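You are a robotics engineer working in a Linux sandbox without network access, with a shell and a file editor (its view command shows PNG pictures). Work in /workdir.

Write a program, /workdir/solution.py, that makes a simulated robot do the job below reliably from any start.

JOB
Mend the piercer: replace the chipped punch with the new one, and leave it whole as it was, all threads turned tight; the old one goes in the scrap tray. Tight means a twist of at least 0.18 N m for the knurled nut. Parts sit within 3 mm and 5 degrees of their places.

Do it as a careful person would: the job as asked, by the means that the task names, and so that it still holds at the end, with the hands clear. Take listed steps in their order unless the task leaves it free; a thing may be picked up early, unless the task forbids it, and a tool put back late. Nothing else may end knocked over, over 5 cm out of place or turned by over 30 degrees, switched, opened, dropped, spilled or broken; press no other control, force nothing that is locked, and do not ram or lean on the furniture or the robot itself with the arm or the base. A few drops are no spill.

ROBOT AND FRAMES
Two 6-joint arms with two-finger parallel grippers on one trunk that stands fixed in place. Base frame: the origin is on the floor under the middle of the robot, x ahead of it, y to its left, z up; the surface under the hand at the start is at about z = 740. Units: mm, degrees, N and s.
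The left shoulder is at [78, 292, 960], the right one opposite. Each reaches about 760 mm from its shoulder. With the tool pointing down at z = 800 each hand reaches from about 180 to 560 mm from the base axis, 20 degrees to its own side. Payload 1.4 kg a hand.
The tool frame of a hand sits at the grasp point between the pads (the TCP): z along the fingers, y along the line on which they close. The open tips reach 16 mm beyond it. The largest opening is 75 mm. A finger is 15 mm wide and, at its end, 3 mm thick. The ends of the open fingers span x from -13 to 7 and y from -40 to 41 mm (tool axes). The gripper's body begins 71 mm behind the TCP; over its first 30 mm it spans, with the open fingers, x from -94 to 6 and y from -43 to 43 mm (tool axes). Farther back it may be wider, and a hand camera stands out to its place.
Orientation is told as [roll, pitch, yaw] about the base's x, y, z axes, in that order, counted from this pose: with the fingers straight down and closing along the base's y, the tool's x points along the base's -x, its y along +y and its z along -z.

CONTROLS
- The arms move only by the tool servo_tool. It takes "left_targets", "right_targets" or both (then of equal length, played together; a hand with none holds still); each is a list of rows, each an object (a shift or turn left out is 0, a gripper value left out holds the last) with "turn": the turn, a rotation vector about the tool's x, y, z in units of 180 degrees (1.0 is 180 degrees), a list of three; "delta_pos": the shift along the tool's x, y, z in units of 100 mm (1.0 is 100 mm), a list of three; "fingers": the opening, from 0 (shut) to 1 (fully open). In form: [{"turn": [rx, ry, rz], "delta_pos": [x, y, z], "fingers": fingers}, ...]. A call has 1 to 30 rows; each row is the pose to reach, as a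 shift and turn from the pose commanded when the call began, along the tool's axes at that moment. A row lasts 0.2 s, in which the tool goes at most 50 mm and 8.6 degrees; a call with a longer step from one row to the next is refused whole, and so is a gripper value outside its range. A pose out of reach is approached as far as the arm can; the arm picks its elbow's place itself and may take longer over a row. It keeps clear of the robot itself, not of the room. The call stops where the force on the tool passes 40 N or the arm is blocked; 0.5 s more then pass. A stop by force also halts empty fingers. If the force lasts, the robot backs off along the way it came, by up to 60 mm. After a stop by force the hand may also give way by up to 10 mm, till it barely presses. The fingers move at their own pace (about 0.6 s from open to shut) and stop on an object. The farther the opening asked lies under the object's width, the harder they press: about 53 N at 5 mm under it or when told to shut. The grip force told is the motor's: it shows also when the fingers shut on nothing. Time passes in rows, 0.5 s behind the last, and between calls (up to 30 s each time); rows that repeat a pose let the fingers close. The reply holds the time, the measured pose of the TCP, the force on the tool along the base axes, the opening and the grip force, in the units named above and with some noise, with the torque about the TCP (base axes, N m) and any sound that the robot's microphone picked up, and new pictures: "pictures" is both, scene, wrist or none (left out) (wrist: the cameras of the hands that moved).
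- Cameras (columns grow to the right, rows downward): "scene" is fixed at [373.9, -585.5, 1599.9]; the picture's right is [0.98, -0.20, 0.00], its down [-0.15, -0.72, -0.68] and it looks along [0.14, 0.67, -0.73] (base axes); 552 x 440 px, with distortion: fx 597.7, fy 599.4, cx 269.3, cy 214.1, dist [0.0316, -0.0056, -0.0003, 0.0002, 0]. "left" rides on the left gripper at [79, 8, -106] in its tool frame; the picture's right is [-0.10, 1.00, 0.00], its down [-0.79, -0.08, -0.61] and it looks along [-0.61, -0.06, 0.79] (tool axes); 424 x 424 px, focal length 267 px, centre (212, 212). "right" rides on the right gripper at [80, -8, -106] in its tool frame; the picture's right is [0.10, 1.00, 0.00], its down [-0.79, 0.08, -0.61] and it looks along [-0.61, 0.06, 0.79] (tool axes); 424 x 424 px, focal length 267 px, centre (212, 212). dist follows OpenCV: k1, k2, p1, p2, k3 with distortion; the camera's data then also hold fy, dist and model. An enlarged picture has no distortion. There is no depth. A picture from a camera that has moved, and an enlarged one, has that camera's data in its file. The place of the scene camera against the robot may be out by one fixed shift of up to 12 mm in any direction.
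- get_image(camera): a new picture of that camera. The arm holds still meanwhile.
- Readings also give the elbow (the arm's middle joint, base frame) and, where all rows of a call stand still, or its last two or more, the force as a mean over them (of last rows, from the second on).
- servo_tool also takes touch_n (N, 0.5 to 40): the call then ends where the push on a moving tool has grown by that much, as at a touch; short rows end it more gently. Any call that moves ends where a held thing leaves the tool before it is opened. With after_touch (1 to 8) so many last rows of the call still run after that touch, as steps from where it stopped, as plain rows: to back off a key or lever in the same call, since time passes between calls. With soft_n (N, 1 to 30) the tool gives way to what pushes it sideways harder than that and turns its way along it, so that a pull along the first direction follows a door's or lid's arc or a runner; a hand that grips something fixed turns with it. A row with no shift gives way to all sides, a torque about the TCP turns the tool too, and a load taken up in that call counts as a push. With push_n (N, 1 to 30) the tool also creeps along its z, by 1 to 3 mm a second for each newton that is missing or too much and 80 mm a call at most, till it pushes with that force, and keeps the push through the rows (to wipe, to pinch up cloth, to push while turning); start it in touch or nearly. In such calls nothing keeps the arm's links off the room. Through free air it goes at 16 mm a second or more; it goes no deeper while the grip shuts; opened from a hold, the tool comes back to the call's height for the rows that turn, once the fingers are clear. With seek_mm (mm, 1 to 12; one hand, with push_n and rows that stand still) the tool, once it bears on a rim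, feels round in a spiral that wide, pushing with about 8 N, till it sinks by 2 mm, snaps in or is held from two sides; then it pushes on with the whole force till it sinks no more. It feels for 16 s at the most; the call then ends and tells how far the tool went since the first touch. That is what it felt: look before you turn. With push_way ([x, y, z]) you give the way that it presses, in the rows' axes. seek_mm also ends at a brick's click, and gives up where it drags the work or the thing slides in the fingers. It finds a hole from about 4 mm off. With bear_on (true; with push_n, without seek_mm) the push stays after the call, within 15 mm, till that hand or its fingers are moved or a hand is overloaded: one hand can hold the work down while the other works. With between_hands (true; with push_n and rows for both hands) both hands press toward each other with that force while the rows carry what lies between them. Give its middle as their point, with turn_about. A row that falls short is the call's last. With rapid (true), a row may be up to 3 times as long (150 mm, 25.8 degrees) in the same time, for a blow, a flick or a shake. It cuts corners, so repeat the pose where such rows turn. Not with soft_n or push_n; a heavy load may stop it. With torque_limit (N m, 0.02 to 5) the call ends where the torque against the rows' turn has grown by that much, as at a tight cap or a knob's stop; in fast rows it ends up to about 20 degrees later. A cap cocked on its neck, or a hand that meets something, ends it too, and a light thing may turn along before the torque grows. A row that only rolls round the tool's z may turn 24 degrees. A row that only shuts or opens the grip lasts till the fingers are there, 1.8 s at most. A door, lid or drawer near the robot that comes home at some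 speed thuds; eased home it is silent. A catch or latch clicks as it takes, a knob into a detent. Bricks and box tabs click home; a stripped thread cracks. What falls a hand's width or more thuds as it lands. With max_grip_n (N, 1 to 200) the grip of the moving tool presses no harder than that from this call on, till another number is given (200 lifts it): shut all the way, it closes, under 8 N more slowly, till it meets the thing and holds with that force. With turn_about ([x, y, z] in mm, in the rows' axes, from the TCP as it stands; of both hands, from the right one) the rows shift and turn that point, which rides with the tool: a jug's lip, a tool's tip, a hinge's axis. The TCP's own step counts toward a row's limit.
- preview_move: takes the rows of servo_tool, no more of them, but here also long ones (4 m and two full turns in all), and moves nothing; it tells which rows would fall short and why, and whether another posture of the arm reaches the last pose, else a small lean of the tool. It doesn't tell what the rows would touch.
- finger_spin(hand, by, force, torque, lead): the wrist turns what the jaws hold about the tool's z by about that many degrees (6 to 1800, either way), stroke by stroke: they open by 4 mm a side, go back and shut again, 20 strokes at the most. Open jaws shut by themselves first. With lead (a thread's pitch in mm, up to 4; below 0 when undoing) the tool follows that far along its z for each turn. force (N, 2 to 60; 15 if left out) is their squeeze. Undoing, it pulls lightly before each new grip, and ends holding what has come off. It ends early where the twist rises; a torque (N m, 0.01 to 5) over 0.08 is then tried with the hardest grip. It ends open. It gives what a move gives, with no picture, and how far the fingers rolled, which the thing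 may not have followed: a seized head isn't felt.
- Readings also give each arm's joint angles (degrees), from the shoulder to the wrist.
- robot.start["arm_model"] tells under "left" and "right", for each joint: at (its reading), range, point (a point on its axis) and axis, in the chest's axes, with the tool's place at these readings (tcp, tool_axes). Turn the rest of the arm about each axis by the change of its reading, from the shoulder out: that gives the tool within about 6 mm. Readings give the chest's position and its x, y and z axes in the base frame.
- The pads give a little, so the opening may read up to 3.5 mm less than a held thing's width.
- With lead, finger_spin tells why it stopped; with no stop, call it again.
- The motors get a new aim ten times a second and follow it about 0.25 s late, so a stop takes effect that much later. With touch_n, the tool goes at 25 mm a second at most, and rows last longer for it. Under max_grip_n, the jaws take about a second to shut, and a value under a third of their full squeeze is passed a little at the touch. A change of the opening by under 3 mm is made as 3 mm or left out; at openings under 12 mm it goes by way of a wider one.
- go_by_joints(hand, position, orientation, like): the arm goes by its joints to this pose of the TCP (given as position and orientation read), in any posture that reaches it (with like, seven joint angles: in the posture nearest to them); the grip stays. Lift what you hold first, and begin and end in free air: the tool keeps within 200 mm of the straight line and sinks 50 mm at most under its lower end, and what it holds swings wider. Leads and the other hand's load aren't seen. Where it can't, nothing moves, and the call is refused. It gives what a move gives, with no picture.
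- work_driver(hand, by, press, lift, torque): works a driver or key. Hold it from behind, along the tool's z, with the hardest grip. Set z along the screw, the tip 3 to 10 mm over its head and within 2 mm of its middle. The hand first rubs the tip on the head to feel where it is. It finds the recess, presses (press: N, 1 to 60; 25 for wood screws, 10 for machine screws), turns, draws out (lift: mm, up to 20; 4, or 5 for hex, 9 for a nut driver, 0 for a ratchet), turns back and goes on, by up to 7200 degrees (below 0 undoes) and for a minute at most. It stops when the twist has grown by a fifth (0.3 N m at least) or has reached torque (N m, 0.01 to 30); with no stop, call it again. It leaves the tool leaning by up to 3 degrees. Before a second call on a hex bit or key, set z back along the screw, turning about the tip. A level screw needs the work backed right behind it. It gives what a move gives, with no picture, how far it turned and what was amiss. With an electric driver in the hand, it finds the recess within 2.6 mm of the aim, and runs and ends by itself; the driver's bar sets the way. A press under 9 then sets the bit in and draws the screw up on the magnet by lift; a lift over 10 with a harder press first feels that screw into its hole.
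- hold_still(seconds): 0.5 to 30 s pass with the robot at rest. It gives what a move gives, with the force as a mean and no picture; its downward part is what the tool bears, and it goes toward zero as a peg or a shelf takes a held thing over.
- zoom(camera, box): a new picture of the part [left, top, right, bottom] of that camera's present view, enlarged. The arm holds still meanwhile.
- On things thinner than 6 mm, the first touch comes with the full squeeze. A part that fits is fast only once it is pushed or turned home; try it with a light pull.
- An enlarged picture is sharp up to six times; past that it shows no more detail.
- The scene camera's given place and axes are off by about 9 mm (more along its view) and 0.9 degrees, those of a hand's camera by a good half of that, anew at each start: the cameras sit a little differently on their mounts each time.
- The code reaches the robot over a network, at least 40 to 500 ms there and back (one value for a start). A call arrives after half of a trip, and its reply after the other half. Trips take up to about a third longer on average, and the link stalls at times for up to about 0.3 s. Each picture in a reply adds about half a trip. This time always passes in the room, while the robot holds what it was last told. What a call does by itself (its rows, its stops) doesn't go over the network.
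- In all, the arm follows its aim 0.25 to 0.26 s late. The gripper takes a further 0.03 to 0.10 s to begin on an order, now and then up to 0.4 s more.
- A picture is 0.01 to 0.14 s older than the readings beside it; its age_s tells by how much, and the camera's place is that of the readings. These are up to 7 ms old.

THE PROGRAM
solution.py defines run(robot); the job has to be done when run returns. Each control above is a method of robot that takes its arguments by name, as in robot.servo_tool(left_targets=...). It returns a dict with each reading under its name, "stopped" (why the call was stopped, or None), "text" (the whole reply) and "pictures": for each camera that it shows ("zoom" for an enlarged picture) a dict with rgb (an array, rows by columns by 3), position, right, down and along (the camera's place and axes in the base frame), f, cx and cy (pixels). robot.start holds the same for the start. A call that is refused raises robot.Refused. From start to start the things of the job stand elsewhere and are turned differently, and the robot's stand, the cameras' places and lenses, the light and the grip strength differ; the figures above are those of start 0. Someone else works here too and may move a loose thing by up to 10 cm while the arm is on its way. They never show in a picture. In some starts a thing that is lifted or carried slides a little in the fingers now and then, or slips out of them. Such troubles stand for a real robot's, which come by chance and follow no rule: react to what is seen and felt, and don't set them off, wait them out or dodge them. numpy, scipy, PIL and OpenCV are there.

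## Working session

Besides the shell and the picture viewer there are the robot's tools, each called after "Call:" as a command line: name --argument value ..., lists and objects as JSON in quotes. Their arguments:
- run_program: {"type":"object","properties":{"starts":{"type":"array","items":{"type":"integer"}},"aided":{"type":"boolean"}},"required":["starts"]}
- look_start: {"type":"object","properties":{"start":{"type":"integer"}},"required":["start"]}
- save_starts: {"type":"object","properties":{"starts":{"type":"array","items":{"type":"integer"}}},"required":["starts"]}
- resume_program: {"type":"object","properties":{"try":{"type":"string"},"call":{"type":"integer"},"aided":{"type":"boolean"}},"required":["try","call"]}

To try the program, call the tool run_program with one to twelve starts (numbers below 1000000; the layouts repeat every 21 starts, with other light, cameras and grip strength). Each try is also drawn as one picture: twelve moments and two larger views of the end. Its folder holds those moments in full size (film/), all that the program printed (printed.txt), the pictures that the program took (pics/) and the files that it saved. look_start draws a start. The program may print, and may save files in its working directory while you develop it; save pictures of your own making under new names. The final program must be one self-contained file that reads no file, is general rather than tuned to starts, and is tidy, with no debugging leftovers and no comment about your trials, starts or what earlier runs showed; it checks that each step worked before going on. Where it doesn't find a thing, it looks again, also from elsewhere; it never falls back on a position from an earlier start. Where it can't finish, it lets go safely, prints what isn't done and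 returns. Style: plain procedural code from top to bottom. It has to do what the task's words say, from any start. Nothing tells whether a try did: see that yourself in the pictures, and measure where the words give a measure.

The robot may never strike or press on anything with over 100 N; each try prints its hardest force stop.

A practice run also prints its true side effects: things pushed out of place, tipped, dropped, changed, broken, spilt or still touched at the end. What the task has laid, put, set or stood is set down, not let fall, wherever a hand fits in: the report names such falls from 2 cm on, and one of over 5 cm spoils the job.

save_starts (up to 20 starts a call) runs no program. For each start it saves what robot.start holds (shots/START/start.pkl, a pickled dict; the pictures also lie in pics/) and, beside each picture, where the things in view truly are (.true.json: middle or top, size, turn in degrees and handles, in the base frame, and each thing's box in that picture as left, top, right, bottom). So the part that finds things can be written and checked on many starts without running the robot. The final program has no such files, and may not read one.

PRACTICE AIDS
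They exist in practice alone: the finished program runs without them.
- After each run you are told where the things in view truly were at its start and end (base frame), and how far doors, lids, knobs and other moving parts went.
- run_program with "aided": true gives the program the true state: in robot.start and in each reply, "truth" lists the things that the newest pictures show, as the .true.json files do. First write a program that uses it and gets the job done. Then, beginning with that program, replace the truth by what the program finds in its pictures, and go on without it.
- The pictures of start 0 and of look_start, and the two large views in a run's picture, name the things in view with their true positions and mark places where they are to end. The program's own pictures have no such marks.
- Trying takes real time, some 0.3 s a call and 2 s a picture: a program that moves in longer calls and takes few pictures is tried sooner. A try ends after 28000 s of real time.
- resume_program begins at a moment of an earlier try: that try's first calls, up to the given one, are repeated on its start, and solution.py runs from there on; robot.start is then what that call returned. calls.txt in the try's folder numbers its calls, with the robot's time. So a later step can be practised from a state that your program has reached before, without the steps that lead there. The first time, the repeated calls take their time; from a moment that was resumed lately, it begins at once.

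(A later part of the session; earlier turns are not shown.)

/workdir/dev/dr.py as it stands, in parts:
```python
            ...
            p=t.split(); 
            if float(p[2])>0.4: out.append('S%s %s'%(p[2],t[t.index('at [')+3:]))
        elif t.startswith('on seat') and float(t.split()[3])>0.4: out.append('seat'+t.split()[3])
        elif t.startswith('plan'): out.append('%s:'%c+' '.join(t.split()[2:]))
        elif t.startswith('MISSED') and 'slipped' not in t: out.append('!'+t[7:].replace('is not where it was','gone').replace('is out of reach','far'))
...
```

Call:
run_program --starts '[21,24,26,28,32,40,31,39]' --aided true

```text
start 21: the program ran to its end; ended at 2021 s after 959 calls; force stops 0; side effects: none; picture: runs/025_start21/film.png
truly, at the start (base frame, mm): thin punch middle [501.0, 106.0, 792.0], turned -90.0 degrees; thin punch middle [501.0, 34.0, 792.0], turned -90.0 degrees; new punch middle [608.0, -174.0, 780.0], turned -130.0 degrees; retainer plate middle [501.0, 70.0, 777.0], turned -90.0 degrees; knurled nut middle [501.0, 154.0, 790.0], turned -90.0 degrees; knurled nut middle [501.0, -14.0, 790.0], turned -90.0 degrees; chipped punch middle [501.0, 70.0, 792.0], turned -90.0 degrees; scrap tray top [531.0, 275.0, 756.0], turned 90.0 degrees; repair board middle [481.0, 70.0, 746.0], turned -90.0 degrees; punch holder middle [501.0, 70.0, 775.0], turned -90.0 degrees; scrap tray middle [531.0, 275.0, 764.0], turned -90.0 degrees; punch stand middle [541.0, -130.0, 758.0], turned -90.0 degrees
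truly, at the end (base frame, mm): thin punch middle [500.0, 106.0, 792.0], turned -89.0 degrees; thin punch middle [500.0, 34.0, 792.0], turned -90.0 degrees; new punch middle [500.0, 70.0, 792.0], turned -71.0 degrees; retainer plate middle [500.0, 69.0, 777.0], turned -90.0 degrees; knurled nut middle [500.0, 154.0, 790.0], turned -105.0 degrees; knurled nut middle [501.0, -14.0, 790.0], turned 88.0 degrees; chipped punch middle [526.0, 274.0, 766.0], turned 94.0 degrees; scrap tray top [531.0, 275.0, 756.0], turned 90.0 degrees; scrap tray middle [531.0, 275.0, 764.0], turned -90.0 degrees; folded work shirt middle [489.0, 596.0, 769.0], turned -89.0 degrees; punch stand middle [541.0, -130.0, 758.0], turned -90.0 degrees; folded work shirt middle [506.0, 601.0, 749.0], turned -91.0 degrees; repair board middle [481.0, 70.0, 746.0], turned -90.0 degrees; punch holder middle [500.0, 70.0, 775.0], turned -90.0 degrees
The piercer is mended.
t=2021 calls=959

start 24: the program ran to its end; ended at 1802 s after 811 calls; force stops 0; side effects: none; picture: runs/025_start24/film.png
truly, at the start (base frame, mm): thin punch middle [501.0, 56.0, 792.0], turned -90.0 degrees; thin punch middle [501.0, -16.0, 792.0], turned -90.0 degrees; new punch middle [583.0, -209.0, 780.0], turned -108.0 degrees; retainer plate middle [501.0, 20.0, 777.0], turned -90.0 degrees; knurled nut middle [501.0, 104.0, 790.0], turned -90.0 degrees; knurled nut middle [501.0, -64.0, 790.0], turned -90.0 degrees; chipped punch middle [501.0, 20.0, 792.0], turned -90.0 degrees; scrap tray top [531.0, 225.0, 756.0], turned 90.0 degrees; repair board middle [481.0, 20.0, 746.0], turned -90.0 degrees; punch holder middle [501.0, 20.0, 775.0], turned -90.0 degrees; punch stand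 middle [541.0, -180.0, 758.0], turned -90.0 degrees; scrap tray middle [531.0, 225.0, 764.0], turned -90.0 degrees
truly, at the end (base frame, mm): thin punch middle [500.0, 56.0, 792.0], turned -90.0 degrees; thin punch middle [500.0, -16.0, 792.0], turned -90.0 degrees; new punch middle [500.0, 20.0, 792.0], turned -57.0 degrees; retainer plate middle [499.0, 20.0, 777.0], turned -90.0 degrees; knurled nut middle [500.0, 104.0, 790.0], turned -32.0 degrees; knurled nut middle [500.0, -64.0, 790.0], turned -23.0 degrees; chipped punch middle [535.0, 229.0, 784.0], turned -45.0 degrees; scrap tray top [531.0, 225.0, 756.0], turned 90.0 degrees; scrap tray middle [531.0, 225.0, 764.0], turned -90.0 degrees; folded work shirt middle [490.0, 546.0, 769.0], turned -89.0 degrees; punch stand middle [541.0, -180.0, 758.0], turned -90.0 degrees; folded work shirt middle [507.0, 551.0, 749.0], turned -91.0 degrees; repair board middle [481.0, 20.0, 746.0], turned -90.0 degrees; punch holder middle [500.0, 20.0, 775.0], turned -90.0 degrees
The piercer is mended.
t=1801 calls=811

start 26: the program ran to its end; ended at 3193 s after 1391 calls; force stops 0; side effects: none; picture: runs/025_start26/film.png
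truly, at the start (base frame, mm): thin punch middle [501.0, 106.0, 792.0], turned -90.0 degrees; thin punch middle [501.0, 34.0, 792.0], turned -90.0 degrees; new punch middle [479.0, -158.0, 780.0], turned -102.0 degrees; retainer plate middle [501.0, 70.0, 777.0], turned -90.0 degrees; knurled nut middle [501.0, 154.0, 790.0], turned -90.0 degrees; knurled nut middle [501.0, -14.0, 790.0], turned -90.0 degrees; chipped punch middle [501.0, 70.0, 792.0], turned -90.0 degrees; scrap tray top [531.0, 275.0, 756.0], turned 90.0 degrees; punch holder middle [501.0, 70.0, 775.0], turned -90.0 degrees; repair board middle [481.0, 70.0, 746.0], turned -90.0 degrees; scrap tray middle [531.0, 275.0, 764.0], turned -90.0 degrees; punch stand middle [541.0, -130.0, 758.0], turned -90.0 degrees
truly, at the end (base frame, mm): thin punch middle [502.0, 105.0, 792.0], turned -90.0 degrees; thin punch middle [502.0, 33.0, 792.0], turned -90.0 degrees; new punch middle [502.0, 69.0, 792.0], turned 109.0 degrees; retainer plate middle [445.0, 67.0, 767.0], turned -90.0 degrees; knurled nut middle [396.0, 231.0, 759.0], turned -1.0 degrees; knurled nut middle [392.0, -93.0, 759.0], turned -122.0 degrees; chipped punch middle [531.0, 273.0, 784.0], turned 8.0 degrees; scrap tray top [532.0, 274.0, 756.0], turned 90.0 degrees; scrap tray middle [532.0, 274.0, 764.0], turned -90.0 degrees; folded work shirt middle [490.0, 596.0, 769.0], turned -89.0 degrees; punch stand middle [542.0, -131.0, 758.0], turned -90.0 degrees; folded work shirt middle [507.0, 601.0, 749.0], turned -91.0 degrees; repair board middle [482.0, 69.0, 746.0], turned -90.0 degrees; punch holder middle [502.0, 69.0, 775.0], turned -90.0 degrees
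Stopped: the plate could not be brought to its place. Not done: put the plate on; screw the left nut on tight; screw the right nut on tight; check that the chipped punch is in the tray.
t=3193 calls=1391

start 28: the program ran to its end; ended at 2057 s after 873 calls; force stops 0; side effects: none; picture: runs/025_start28/film.png
truly, at the start (base frame, mm): thin punch middle [501.0, -16.0, 792.0], turned -90.0 degrees; new punch middle [619.0, -153.0, 780.0], turned 146.0 degrees; retainer plate middle [501.0, 20.0, 777.0], turned -90.0 degrees; knurled nut middle [501.0, 104.0, 790.0], turned -90.0 degrees; knurled nut middle [501.0, -64.0, 790.0], turned -90.0 degrees; chipped punch middle [501.0, 20.0, 792.0], turned -90.0 degrees; scrap tray top [531.0, 225.0, 756.0], turned 90.0 degrees; scrap tray middle [531.0, 225.0, 764.0], turned -90.0 degrees; punch holder middle [501.0, 20.0, 775.0], turned -90.0 degrees; repair board middle [481.0, 20.0, 746.0], turned -90.0 degrees; punch stand middle [541.0, -180.0, 758.0], turned -90.0 degrees; folded work shirt middle [489.0, 546.0, 769.0], turned -89.0 degrees; folded work shirt middle [506.0, 551.0, 749.0], turned -91.0 degrees
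truly, at the end (base frame, mm): thin punch middle [500.0, 56.0, 792.0], turned -90.0 degrees; thin punch middle [500.0, -16.0, 792.0], turned -91.0 degrees; new punch middle [500.0, 20.0, 792.0], turned 174.0 degrees; retainer plate middle [500.0, 20.0, 777.0], turned -91.0 degrees; knurled nut middle [500.0, 104.0, 790.0], turned 57.0 degrees; knurled nut middle [500.0, -64.0, 790.0], turned -100.0 degrees; chipped punch middle [540.0, 219.0, 784.0], turned -46.0 degrees; scrap tray top [531.0, 225.0, 756.0], turned 90.0 degrees; scrap tray middle [531.0, 225.0, 764.0], turned -90.0 degrees; folded work shirt middle [489.0, 546.0, 769.0], turned -89.0 degrees; punch stand middle [541.0, -180.0, 758.0], turned -90.0 degrees; folded work shirt middle [506.0, 551.0, 749.0], turned -91.0 degrees; repair board middle [481.0, 20.0, 746.0], turned -90.0 degrees; punch holder middle [500.0, 20.0, 775.0], turned -90.0 degrees
The piercer is mended.
t=2057 calls=873

start 32: the program ran to its end; ended at 1596 s after 716 calls; force stops 0; side effects: none; picture: runs/025_start32/film.png
truly, at the start (base frame, mm): thin punch middle [501.0, 106.0, 792.0], turned -90.0 degrees; thin punch middle [501.0, 34.0, 792.0], turned -90.0 degrees; new punch middle [557.0, -95.0, 780.0], turned 16.0 degrees; retainer plate middle [501.0, 70.0, 777.0], turned -90.0 degrees; knurled nut middle [501.0, 154.0, 790.0], turned -90.0 degrees; knurled nut middle [501.0, -14.0, 790.0], turned -90.0 degrees; chipped punch middle [501.0, 70.0, 792.0], turned -90.0 degrees; scrap tray top [529.0, 246.0, 756.0], turned -82.0 degrees; scrap tray middle [529.0, 246.0, 764.0], turned 98.0 degrees; punch holder middle [501.0, 70.0, 775.0], turned -90.0 degrees; repair board middle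 [481.0, 70.0, 746.0], turned -90.0 degrees; punch stand middle [541.0, -131.0, 758.0], turned -91.0 degrees
truly, at the end (base frame, mm): thin punch middle [500.0, 106.0, 792.0], turned -90.0 degrees; thin punch middle [501.0, 34.0, 792.0], turned -90.0 degrees; new punch middle [501.0, 70.0, 792.0], turned 162.0 degrees; retainer plate middle [501.0, 69.0, 777.0], turned -90.0 degrees; knurled nut middle [395.0, -91.0, 759.0], turned 18.0 degrees; punch stand middle [540.0, -132.0, 758.0], turned -91.0 degrees; scrap tray middle [529.0, 250.0, 764.0], turned 96.0 degrees; repair board middle [481.0, 70.0, 746.0], turned -90.0 degrees; punch holder middle [501.0, 70.0, 775.0], turned -90.0 degrees
Stopped: the left nut is not to be found. Not done: screw the left nut on tight; screw the right nut on tight; check that the chipped punch is in the tray.
t=1595 calls=716

start 40: the program ran to its end; ended at 2243 s after 1109 calls; force stops 0; side effects: none; picture: runs/025_start40/film.png
truly, at the start (base frame, mm): thin punch middle [551.0, 156.0, 792.0], turned -90.0 degrees; thin punch middle [551.0, 84.0, 792.0], turned -90.0 degrees; new punch middle [553.0, -67.0, 780.0], turned 47.0 degrees; retainer plate middle [551.0, 120.0, 777.0], turned -90.0 degrees; knurled nut middle [551.0, 204.0, 790.0], turned -90.0 degrees; knurled nut middle [551.0, 36.0, 790.0], turned -90.0 degrees; chipped punch middle [551.0, 120.0, 792.0], turned -90.0 degrees; scrap tray top [581.0, 325.0, 756.0], turned 90.0 degrees; repair board middle [531.0, 120.0, 746.0], turned -90.0 degrees; punch holder middle [551.0, 120.0, 775.0], turned -90.0 degrees; scrap tray middle [581.0, 325.0, 764.0], turned -90.0 degrees; punch stand middle [591.0, -80.0, 758.0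], turned -90.0 degrees
truly, at the end (base frame, mm): thin punch middle [549.0, 154.0, 792.0], turned -92.0 degrees; thin punch middle [547.0, 82.0, 792.0], turned -92.0 degrees; new punch middle [549.0, 118.0, 792.0], turned 4.0 degrees; retainer plate middle [493.0, 118.0, 767.0], turned -92.0 degrees; knurled nut middle [447.0, 282.0, 759.0], turned 13.0 degrees; knurled nut middle [441.0, -39.0, 759.0], turned -79.0 degrees; chipped punch middle [588.0, 313.0, 784.0], turned -34.0 degrees; scrap tray top [582.0, 324.0, 756.0], turned 90.0 degrees; scrap tray middle [582.0, 324.0, 764.0], turned -90.0 degrees; folded work shirt middle [540.0, 646.0, 769.0], turned -89.0 degrees; punch stand middle [592.0, -81.0, 758.0], turned -90.0 degrees; folded work shirt middle [557.0, 651.0, 749.0], turned -91.0 degrees; repair board middle [532.0, 119.0, 746.0], turned -90.0 degrees; punch holder middle [548.0, 118.0, 775.0], turned -92.0 degrees
Stopped: the plate could not be brought to its place. Not done: put the plate on; screw the left nut on tight; screw the right nut on tight; check that the chipped punch is in the tray.
t=2243 calls=1109

start 31: the program ran to its end; ended at 2705 s after 1111 calls; force stops 0; side effects: none; picture: runs/025_start31/film.png
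truly, at the start (base frame, mm): thin punch middle [501.0, 56.0, 792.0], turned -90.0 degrees; thin punch middle [501.0, -16.0, 792.0], turned -90.0 degrees; new punch middle [600.0, -180.0, 780.0], turned -70.0 degrees; retainer plate middle [501.0, 20.0, 777.0], turned -90.0 degrees; knurled nut middle [501.0, 104.0, 790.0], turned -90.0 degrees; knurled nut middle [501.0, -64.0, 790.0], turned -90.0 degrees; chipped punch middle [501.0, 20.0, 792.0], turned -90.0 degrees; scrap tray top [531.0, 225.0, 756.0], turned 90.0 degrees; punch stand middle [541.0, -180.0, 758.0], turned -90.0 degrees; repair board middle [481.0, 20.0, 746.0], turned -90.0 degrees; punch holder middle [501.0, 20.0, 775.0], turned -90.0 degrees; scrap tray middle [531.0, 225.0, 764.0], turned -90.0 degrees
truly, at the end (base frame, mm): thin punch middle [500.0, 56.0, 792.0], turned -90.0 degrees; thin punch middle [500.0, -16.0, 792.0], turned -90.0 degrees; new punch middle [500.0, 20.0, 792.0], turned -34.0 degrees; retainer plate middle [500.0, 19.0, 777.0], turned -90.0 degrees; knurled nut middle [501.0, 104.0, 790.0], turned 118.0 degrees; knurled nut middle [500.0, -64.0, 790.0], turned 59.0 degrees; chipped punch middle [531.0, 227.0, 784.0], turned -74.0 degrees; scrap tray top [531.0, 225.0, 756.0], turned 90.0 degrees; punch stand middle [531.0, -181.0, 758.0], turned -90.0 degrees; scrap tray middle [531.0, 225.0, 764.0], turned -90.0 degrees; folded work shirt middle [490.0, 546.0, 769.0], turned -89.0 degrees; folded work shirt middle [507.0, 551.0, 749.0], turned -91.0 degrees; repair board middle [481.0, 20.0, 746.0], turned -90.0 degrees; punch holder middle [500.0, 20.0, 775.0], turned -90.0 degrees
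The piercer is mended.
t=2705 calls=1111

start 39: the program ran to its end; ended at 2206 s after 999 calls; force stops 0; side effects: none; picture: runs/025_start39/film.png
truly, at the start (base frame, mm): thin punch middle [501.0, 56.0, 792.0], turned -90.0 degrees; thin punch middle [501.0, -16.0, 792.0], turned -90.0 degrees; new punch middle [471.0, -131.0, 780.0], turned 101.0 degrees; retainer plate middle [501.0, 20.0, 777.0], turned -90.0 degrees; knurled nut middle [501.0, 104.0, 790.0], turned -90.0 degrees; knurled nut middle [501.0, -64.0, 790.0], turned -90.0 degrees; chipped punch middle [501.0, 20.0, 792.0], turned -90.0 degrees; scrap tray top [618.0, 8.0, 756.0], turned 14.0 degrees; repair board middle [481.0, 20.0, 746.0], turned -90.0 degrees; punch holder middle [501.0, 20.0, 775.0], turned -90.0 degrees; punch stand middle [541.0, -180.0, 758.0], turned -90.0 degrees; scrap tray middle [618.0, 8.0, 764.0], turned -166.0 degrees
truly, at the end (base frame, mm): thin punch middle [500.0, 56.0, 792.0], turned -90.0 degrees; thin punch middle [500.0, -16.0, 792.0], turned -90.0 degrees; new punch middle [500.0, 20.0, 792.0], turned 131.0 degrees; retainer plate middle [500.0, 20.0, 777.0], turned -91.0 degrees; knurled nut middle [500.0, 104.0, 790.0], turned -32.0 degrees; knurled nut middle [499.0, -64.0, 790.0], turned -152.0 degrees; chipped punch middle [622.0, 13.0, 784.0], turned -45.0 degrees; scrap tray top [618.0, 8.0, 756.0], turned 14.0 degrees; folded work shirt middle [490.0, 546.0, 769.0], turned -89.0 degrees; punch stand middle [541.0, -180.0, 758.0], turned -90.0 degrees; repair board middle [481.0, 20.0, 746.0], turned -90.0 degrees; punch holder middle [500.0, 20.0, 775.0], turned -90.0 degrees
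The piercer is mended.
t=2205 calls=999
```

```bash
cd /workdir; sed -i "s/if float(p\[2\])>0.4:/if float(p[2])>0.22:/; s/elif t.startswith('plan')/elif t.startswith('rake'): out.append(t)\n        elif t.startswith('plan')/" dev/dr.py && W=420 python3 dev/dr.py 025 21 24 26 28 32 40 31 39
```

```text
== 21
 179 DROP Rn [-67 -133 16] | S0.59 [-46 -120 8] lean 1 | T[([0.0,84,38],-90,0),([-47,-120,7],-94,0)] | 186:aside [0.96] right lean 0 tilt 10 yaw 45 | put | put | 324:aside [0.67] left lean 0 tilt 20 yaw -90 | put | 351:in_the_tray [0.8] left lean 0 tilt 20 yaw -60 | 
 367 DROP old [25 188 43] | S0.34 [10 201 10] lean 93 | T[([8,204,14],3,95)] | 374:on_the_holder [0.61] right lean 0 tilt 30 yaw 15 | 
 387 DROP new [110 -239 17] | put | 425:on_the_holder [0.67] left lean 0 tilt 20 yaw -90 | put | 455:on_the_holder [0.96] left lean 0 tilt 15 yaw -15 | 
 473 DROP Ln [1 86 75] | seat0.82 | put | 636:on_the_holder [0.88] right lean 0 tilt 25 yaw 30 | 
 651 DROP Rn [-16 -95 59] | S0.57 [-56 -141 11] lean 180 | T[([0.0,84,38],-105,0),([-53,-141,7],59,180)] | 659:laid_ready [-99 0.59] left lean 180 tilt 45 yaw -45 | put | 687:stood_up [0.58] left lean 94 tilt 45 yaw -90 | put | 723:on_the_holder [0.82] left lean 0 tilt 30 yaw 0 | put | S0.28 [-1 202 35] lean 97 | S0.24 [-0.43 208 32] lean 44 | T[([8,204,14],3,95)] | 922:in_the_tray [0.78] left lean 97 tilt 10 yaw -91
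== 24
 263 DROP Ln [-16 97 62] | seat0.86 | put | 297:aside [0.67] left lean 0 tilt 30 yaw -90 | 
 316 DROP plate [-90 -16 38] | seat0.47 | S0.78 [-104 0.9 3] lean 0 | T[([-105,1,5],-90,0)] | 323:aside [0.88] left lean 0 tilt 10 yaw -90 | put | 346:in_the_tray [0.79] left lean 0 tilt 25 yaw -60 | put | 373:on_the_holder [0.76] right lean 0 tilt 25 yaw 15 | 
 393 DROP new [-58 -106 38] | S0.36 [-58 -144 27] lean 0 | T[([-58,-145,28],-86,0)] | 400:on_the_holder [0.76] right lean 0 tilt 25 yaw 30 | put | 441:on_the_holder [0.68] left lean 0 tilt 30 yaw -90 | put | 472:on_the_holder [0.95] left lean 0 tilt 15 yaw -15 | 
 484 DROP Ln [-98 157 18] | S0.6 [-103 159 9] lean 1 | T[([-103,158,7],3,0),([-103,-160,7],-5,0)] | 491:on_the_holder [0.95] left lean 0 tilt 15 yaw -15 | put | 650:on_the_holder [0.92] right lean 0 tilt 20 yaw 30 | put | S0.48 [35 208 27] lean 1 | T[([35,209,32],-45,0)]
== 26
 192 DROP Rn [-104 -159 0.27] | put | 
 310 DROP Ln [-106 161 -4] | put | 316:aside [0.68] left lean 0 tilt 20 yaw -90 | 
 329 DROP plate [-91 -6 31] | S0.66 [-104 3 4] lean 1 | T[([-104,4,5],-90,0)] | 336:aside [0.86] left lean 0 tilt 10 yaw -90 | put | 359:in_the_tray [0.81] left lean 0 tilt 20 yaw -60 | 
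 372 DROP old [12 161 45] | S0.52 [0.15 128 24] lean 6 | T[([-1,129,28],-52,0)] | 380:in_the_tray [0.87] left lean 0 tilt 10 yaw -60 | put | 406:on_the_holder [0.64] left lean 0 tilt 40 yaw -45 | 
 419 DROP new [-51 -32 42] | S0.35 [-62 -18 9] lean 97 | T[([-62,-17,10],155,95)] | 426:laid_ready [-1 -0.58 -0.58] right lean 97 tilt 25 yaw 67 | rake new left [-45 0. 0.] ease 0.98 | !new has been raked free | S0.39 [-61 -18 8] lean 95 | 444:laid_ready [-1 -0.67 -0.67] right lean 95 tilt 25 yaw 68 | rake new left [-45 0. 0.] ease 0.98 | !new has been raked free | S0.38 [-63 -18 11] lean 98 | 465:laid_ready [-1 -0.4
 757 DROP plate [5 -3 105] | T[([-32,-2,25],-90,0)] | S0.3 [-14 12 37] lean 64 | S0.23 [-31 3 34] lean 6 | seat0.42 | S0.32 [-31 -1 25] lean 1 | S0.31 [-17 4 36] lean 68 | S0.27 [-31 -6 25] lean 1 | seat0.41 | S0.25 [-30 -2 23] lean 0 | seat0.59 | S0.45 [-29 2 21] lean 2 | S0.46 [-31 -2 25] lean 2 | S0.44 [-29 1 21] lean 2 | S0.32 [-19 -17 41] lean 69 | 837:on_the_holder [-1 -1] right lean 0 tilt 45 yaw 90 | rake pla
== 28
 142 DROP Rn [-104 -160 14] | S0.59 [-105 -159 8] lean 2 | T[([0.0,84,38],-90,0),([-105,-159,7],-6,0)] | 149:aside [0.99] right lean 0 tilt 10 yaw 30 | put | 
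 283 DROP Ln [-68 95 27] | S0.6 [-66 96 9] lean 2 | T[([-65,96,7],75,0),([-105,-159,7],-6,0)] | 290:aside [0.99] left lean 0 tilt 10 yaw -30 | put | 313:aside [0.63] left lean 0 tilt 30 yaw -90 | put | 337:in_the_tray [0.78] left lean 0 tilt 25 yaw -60 | put | 367:on_the_holder [0.72] right lean 0 tilt 30 yaw 15 | 
 385 DROP new [-58 -24 39] | S0.36 [-60 -58 28] lean 0 | T[([-60,-58,28],-174,0)] | 393:on_the_holder [0.79] left lean 0 tilt 25 yaw -45 | put | 436:on_the_holder [0.63] left lean 0 tilt 30 yaw -90 | put | 466:on_the_holder [0.92] left lean 0 tilt 20 yaw -15 | put | 621:on_the_holder [0.92] right lean 0 tilt 20 yaw 30 | 
 639 DROP Rn [0.96 -83 61] | S0.55 [-52 -186 7] lean 179 | T[([0.0,84,38],57,0),([-52,-186,7],-110,180)] | 647:laid_ready [-99 0.59] left lean 180 tilt 45 yaw -45 | put | 682:stood_up [0.59] left lean 94 tilt 45 yaw -76 | put | 715:on_the_holder [0.76] left lean 0 tilt 30 yaw -15 | put | S0.48 [40 198 27] lean 4 | T[([40,199,32],-46,0)]
== 32
 170 DROP Rn [-74 -108 17] | S0.57 [-68 -94 9] lean 3 | T[([0.0,84,38],-90,0),([-68,-93,7],21,0)] | 177:aside [0.98] right lean 0 tilt 10 yaw 30 | put | put | 315:aside [0.72] left lean 0 tilt 15 yaw -90 | put | 342:in_the_tray [0.84] left lean 0 tilt 20 yaw -60 | 
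 358 DROP old [7 132 49] | S0.35 [6 141 24] lean 120 | T[([1,147,24],12,119)] | 365:on_the_holder [0.65] right lean 0 tilt 30 yaw 30 | 
 388 DROP new [-57 -142 19] | S0.37 [34 -140 8] lean 95 | T[([30,-142,10],1,95)] | 395:laid_ready [-0.83 0.57] right lean 95 tilt 25 yaw 99 | put | 421:stood_up [0.62] left lean 95 tilt 40 yaw -90 | put | 452:on_the_holder [0.85] left lean 0 tilt 20 yaw 1 | put | 496:on_the_holder [0.73] left lean 0 tilt 15 yaw -90 | put | 525:on_the_holder [0.97] left lean 0 tilt 10 yaw -15 | 
 543 DROP Ln [0.13 83 49] | S0.43 [-23 110 28] lean 164 | S0.33 [-35 16 8] lean 118 | T[([-21,111,26],80,168),([-106,-161,7],18,0)] | 559:laid_ready [-99 -0.26 -0.26] left lean 180 tilt 40 yaw -13 | rake Ln left [-38 22 0.] ease 0.85 | !Ln has been raked free | S0.29 [-28 113 20] lean 124 | S0.27 [-35 51 4] lean 121 | S0.37 [-33 21 1] lean 123 | S0.32 [-34 -21 3] lean 121 | T[([-23,113,15],66,125),([-106,-161,7],18,0
== 40
 233 DROP Rn [-104 -160 4] | put | 
 348 DROP Ln [-103 160 17] | S0.62 [-102 157 9] lean 1 | T[([-97,159,7],13,0),([-107,-158,7],-79,0)] | 355:aside [1] left lean 0 tilt 10 yaw 0 | put | 381:aside [0.55] left lean 0 tilt 30 yaw -90 | 
 398 DROP plate [-57 -5 77] | seat0.51 | S0.67 [-85 3 4] lean 1 | T[([-86,5,5],-91,180)] | 405:aside [0.83] left lean 0 tilt 10 yaw -89 | put | 431:in_the_tray [0.74] left lean 0 tilt 25 yaw -60 | put | 455:on_the_holder [0.52] left lean 0 tilt 35 yaw -30 | 
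 468 DROP new [-55 -149 23] | S0.24 [-40 -167 11] lean 94 | T[([-43,-169,10],-104,95)] | 484:laid_ready [-5 0.76] left lean 94 tilt 35 yaw -12 | put | 508:stood_up [0.5] right lean 94 tilt -30 yaw -55 | put | 541:on_the_holder [0.74] left lean 0 tilt 25 yaw -45 | put | 580:on_the_holder [0.55] left lean 0 tilt 25 yaw -91 | 
 593 DROP plate [-9 -5 104] | seat0.51 | S0.43 [-54 -2 15] lean 31 | T[([-54,-1,15],-92,150)] | 607:on_the_holder [0.56] left lean 31 tilt 21 yaw -90 | !fingers do not get round plate | seat0.53 | S0.51 [-54 -2 14] lean 29 | S0.51 [-54 -2 14] lean 28 | T[([-54,0.0,15],-92,150)] | 651:on_the_holder [0.55] left lean 29 tilt 21 yaw -90 | rake plate left [-45 0. 0.] ease 0.95 | !plate has been raked free | seat0.52 | S0.
== 31
 260 DROP Ln [-67 134 16] | S0.54 [-47 122 8] lean 1 | T[([-47,121,7],43,0),([-105,-161,7],-5,0)] | 267:aside [0.98] left lean 0 tilt 10 yaw -30 | put | 296:aside [0.64] right lean 0 tilt 40 yaw 90 | 
 316 DROP plate [-88 14 38] | seat0.47 | S0.59 [-102 -3 4] lean 0 | T[([-104,-3,5],-90,0)] | 324:aside [0.88] right lean 0 tilt 10 yaw 90 | put | 348:in_the_tray [0.79] left lean 0 tilt 25 yaw -60 | 
 363 DROP old [-44 24 43] | S0.47 [-60 1 22] lean 4 | T[([-62,3,28],-90,0)] | 370:in_the_tray [0.93] left lean 0 tilt 15 yaw -30 | put | 393:on_the_holder [0.77] right lean 0 tilt 25 yaw 15 | 
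 416 DROP new [18 -204 32] | S0.39 [33 -199 35] lean 1 | T[([36,-199,32],-79,0)] | 423:on_the_holder [0.77] right lean 0 tilt 25 yaw 15 | put | 462:on_the_holder [0.64] left lean 0 tilt 30 yaw -90 | 
 476 DROP plate [-15 -10 107] | seat0.42 | S0.59 [-60 0.51 10] lean 17 | T[([-61,0.0,11],-90,17)] | 482:on_the_holder [0.24] left lean 17 tilt 14 yaw -90 | !fingers do not get round plate | seat0.42 | S0.49 [-60 0.36 10] lean 15 | S0.26 [-59 -36 8] lean 18 | S0.6 [-60 0.23 9] lean 17 | 525:on_the_holder [0.17] left lean 17 tilt 10 yaw -90 | rake plate left [-45 0. 0.] ease 0.94 | !plate has been raked free | seat0.44
 623 DROP Ln [-7 83 62] | S0.51 [-71 76 10] lean 179 | S0.23 [-32 -28 9] lean 61 | T[([-71,75,7],129,180),([-105,-161,7],-5,0)] | 638:laid_ready [-99 0.62] right lean 180 tilt 45 yaw 45 | put | 663:stood_up [0.44] right lean 96 tilt 45 yaw -44 | put | 686:on_the_holder [0.75] right lean 0 tilt 35 yaw 15 | put | 843:on_the_holder [0.93] right lean 0 tilt 20 yaw 30 | 
 871 DROP Rn [2 -86 81] | T[([0.0,84,38],118,0),([-123,-109,7],-176,180)] | S0.51 [-125 -109 12] lean 180 | 911:laid_ready [-99 0.62] right lean 180 tilt 45 yaw 30 | put | 934:stood_up [0.43] right lean 96 tilt 45 yaw -43 | put | 958:on_the_holder [0.93] right lean 0 tilt 20 yaw 15 | put | S0.48 [30 207 27] lean 1 | T[([31,207,32],-74,0)]
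== 39
 149 DROP Rn [-90 -135 14] | S0.6 [-87 -126 9] lean 1 | T[([0.0,84,38],-90,0),([-87,-126,7],31,0)] | 156:aside [0.93] right lean 0 tilt 15 yaw 15 | put | 
 297 DROP Ln [-104 159 -0.62] | put | 304:aside [0.63] left lean 0 tilt 30 yaw -90 | put | 330:in_the_tray [0.43] right lean 0 tilt 45 yaw -0 | put | 355:on_the_holder [0.77] right lean 0 tilt 25 yaw 30 | put | 404:on_the_holder [0.63] left lean 0 tilt 30 yaw -90 | 
 418 DROP plate [5 -10 109] | T[([-31,-3,25],-90,0)] | seat0.48 | S0.3 [-31 -2 25] lean 0 | seat0.47 | S0.32 [-31 -2 24] lean 0 | S0.25 [-27 -24 4] lean 3 | S0.29 [-16 4 36] lean 68 | seat0.42 | S0.26 [-31 -2 24] lean 0 | S0.26 [-30 -2 23] lean 1 | S0.23 [-242 9 18] lean 41 | S0.23 [-245 -58 25] lean 22 | seat0.56 | S0.5 [-30 -0.47 23] lean 1 | S0.5 [-30 -0.88 24] lean 0 | 502:on_the_holder [-1 -1] right lean 0 tilt 
 756 DROP Rn [1 -82 55] | S0.58 [19 -119 4] lean 179 | T[([0.0,84,38],-32,0),([19,-119,7],2,180)] | 764:laid_ready [-99 0.19] right lean 180 tilt 40 yaw 90 | put | 796:stood_up [0.57] right lean 91 tilt 45 yaw 107 | put | 832:on_the_holder [0.93] right lean 0 tilt 20 yaw 15 | put | S0.46 [126 -8 25] lean 5 | T[([122,-7,32],-45,0)]
```

```bash
cd /workdir && W=1500 python3 dev/dr.py 025 26 | sed -n '6,7p' | cut -c1-1500; W=900 python3 dev/dr.py 025 21 | tail -1 | cut -c330-; W=900 python3 dev/dr.py 025 39 31 | grep "DROP plate \[[5-]" | cut -c330-; grep -h "STOPPED\|TEXT" runs/025_*/log.txt | grep -v injected | cut -c1-200 | sed 's/^\[[^]]*\]//' | cut -c1-90 | sort | uniq -c | sort -rn | head
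```

```text
 419 DROP new [-51 -32 42] | S0.35 [-62 -18 9] lean 97 | T[([-62,-17,10],155,95)] | 426:laid_ready [-1 -0.58 -0.58] right lean 97 tilt 25 yaw 67 | rake new left [-45 0. 0.] ease 0.98 | !new has been raked free | S0.39 [-61 -18 8] lean 95 | 444:laid_ready [-1 -0.67 -0.67] right lean 95 tilt 25 yaw 68 | rake new left [-45 0. 0.] ease 0.98 | !new has been raked free | S0.38 [-63 -18 11] lean 98 | 465:laid_ready [-1 -0.47 -0.47] right lean 98 tilt 15 yaw 66 | rake new left [-45 0. 0.] ease 0.98 | !new has been raked free | S0.39 [-63 -18 11] lean 98 | 483:laid_ready [-1 -0.44 -0.44] right lean 98 tilt 15 yaw 66 | rake new left [-45 0. 0.] ease 0.99 | !new has been raked free | S0.39 [-62 -18 9] lean 95 | T[([-63,-17,10],157,95)] | 501:laid_ready [-1 -0.6 -0.6] right lean 95 tilt 25 yaw 69 | rake new left [-38 -22 0.] ease 0.99 | !new has been raked free | S0.39 [-64 -18 9] lean 96 | T[([-64,-18,10],162,95)] | 519:laid_ready [-0.92 -0.43 -0.43] right lean 96 tilt 10 yaw 73 | rake new left [-45 0. 0.] ease 0.99 | !new has been raked free | S0.36 [-66 -18 12] lean 100 | 537:laid_ready [-0.79 -0.66 -0.66] right lean 100 tilt 10 yaw 70 | rake new left [-45 0. 0.] ease 0.99 | !new has been raked free | S0.38 [-64 -18 9] lean 97 | T[([-64,-17,10],162,95)] | 555:laid_ready [-0.98 -0.43 -0.43] right lean 97 tilt 10 yaw 72 | rake new left [-38 -22 0.] ease 0.99 | !new has been raked free | S0.38 [-63 -18 9] lean 95 | T[([-64,-18,10],162,95)] | 573:laid_ready [-1 -0.5 -0.5] right lean 95 ti
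 757 DROP plate [5 -3 105] | T[([-32,-2,25],-90,0)] | S0.3 [-14 12 37] lean 64 | S0.23 [-31 3 34] lean 6 | seat0.42 | S0.32 [-31 -1 25] lean 1 | S0.31 [-17 4 36] lean 68 | S0.27 [-31 -6 25] lean 1 | seat0.41 | S0.25 [-30 -2 23] lean 0 | seat0.59 | S0.45 [-29 2 21] lean 2 | S0.46 [-31 -2 25] lean 2 | S0.44 [-29 1 21] lean 2 | S0.32 [-19 -17 41] lean 69 | 837:on_the_holder [-1 -1] right lean 0 tilt 45 yaw 90 | rake plate left [-45 0. 0.] ease 1.00 | !plate has been raked free | seat0.49 | S0.48 [-56 -2 14] lean 28 | S0.48 [-55 -2 13] lean 27 | T[([-57,-2,15],-90,28)] | 864:on_the_holder [0.69] left lean 28 tilt 13 yaw -90 | !fingers do not get round plate | seat0.49 | S0.5 [-56 -2 14] lean 26 | S0.5 [-56 -2 14] lean 28 | S0.5 [-56 -2 14] lean 27 | 908:on_the_holder [0.69] left lean 28 tilt 13 yaw -90 | rake plate left [-45 0. 0.] ease 0.99 | !plate has been raked free | seat0.5 | S0.5 [-55 -2 13] lean 27 | 937:on_the_holder [0.69] left lean 27 tilt 13 yaw -90 | !fingers do not get round plate | seat0.49 | S0.5 [-56 -2 14] lean 27 | S0.5 [-56 -2 13] lean 27 | S0.51 [-56 -2 13] lean 26 | 981:on_the_holder [0.69] left lean 26 tilt 14 yaw -90 | rake plate left [-45 0. 0.] ease 0.99 | !plate has been raked free | seat0.49 | S0.5 [-56 -2 14] lean 28 | 1013:on_the_holder [0.69] left lean 28 tilt 13 yaw -90 | !fingers do not get round plate | seat0.48 | S0.5 [-56 -2 14] lean 27 | S0.23 [-57 -37 16] lean 22 | S0.5 [-56 -2 14] lean 26 | 1057:on_the_holder [0.69] left lean 27 tilt 13 yaw 
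08 32] lean 44 | T[([8,204,14],3,95)] | 922:in_the_tray [0.78] left lean 97 tilt 10 yaw -91 | put | S0.39 [24 205 21] lean 94 | T[([26,204,14],94,95)]
0.47 23] lean 1 | S0.5 [-30 -0.88 24] lean 0 | 502:on_the_holder [-1 -1] right lean 0 tilt 45 yaw 90 | rake plate left [-45 0. 0.] ease 0.96 | !plate has been raked free | seat0.43 | S0.71 [-68 1 4] lean 0 | T[([-70,1,5],-93,0)] | 521:aside [-0.91 -0.9] right lean 0 tilt 10 yaw 87 | rake plate right [-45 0. 0.] ease 0.90 | !plate has been raked free | seat0.45 | S0.64 [-85 3 4] lean 0 | T[([-86,3,5],-93,0)] | 547:on_the_holder [0.63] left lean 0 tilt 30 yaw -93 | put | 580:on_the_holder [0.92] left lean 0 tilt 20 yaw -14 | put | 733:on_the_holder [0.92] right lean 

 10 yaw -90 | rake plate left [-45 0. 0.] ease 0.94 | !plate has been raked free | seat0.44 | S0.63 [-63 0.63 4] lean 0 | T[([-64,0.0,5],-90,0)] | 546:on_the_holder [-1 -1] left lean 0 tilt 25 yaw -90 | rake plate right [-45 0. 0.] ease 0.89 | !plate has been raked free | S0.63 [-80 1 4] lean 0 | T[([-81,2,5],-88,0)] | 566:on_the_holder [0.4] left lean 0 tilt 15 yaw -88 | put | 595:on_the_holder [0.92] left lean 0 tilt 20 yaw -15 | !Ln gone | S0.6 [-110 68 11] lean 3 | T[([-109,66,7],54,0),([-105,-161,7],-5,0)] | 607:on_the_holder [0.92] left lean 0 tilt 15 yaw -30
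```

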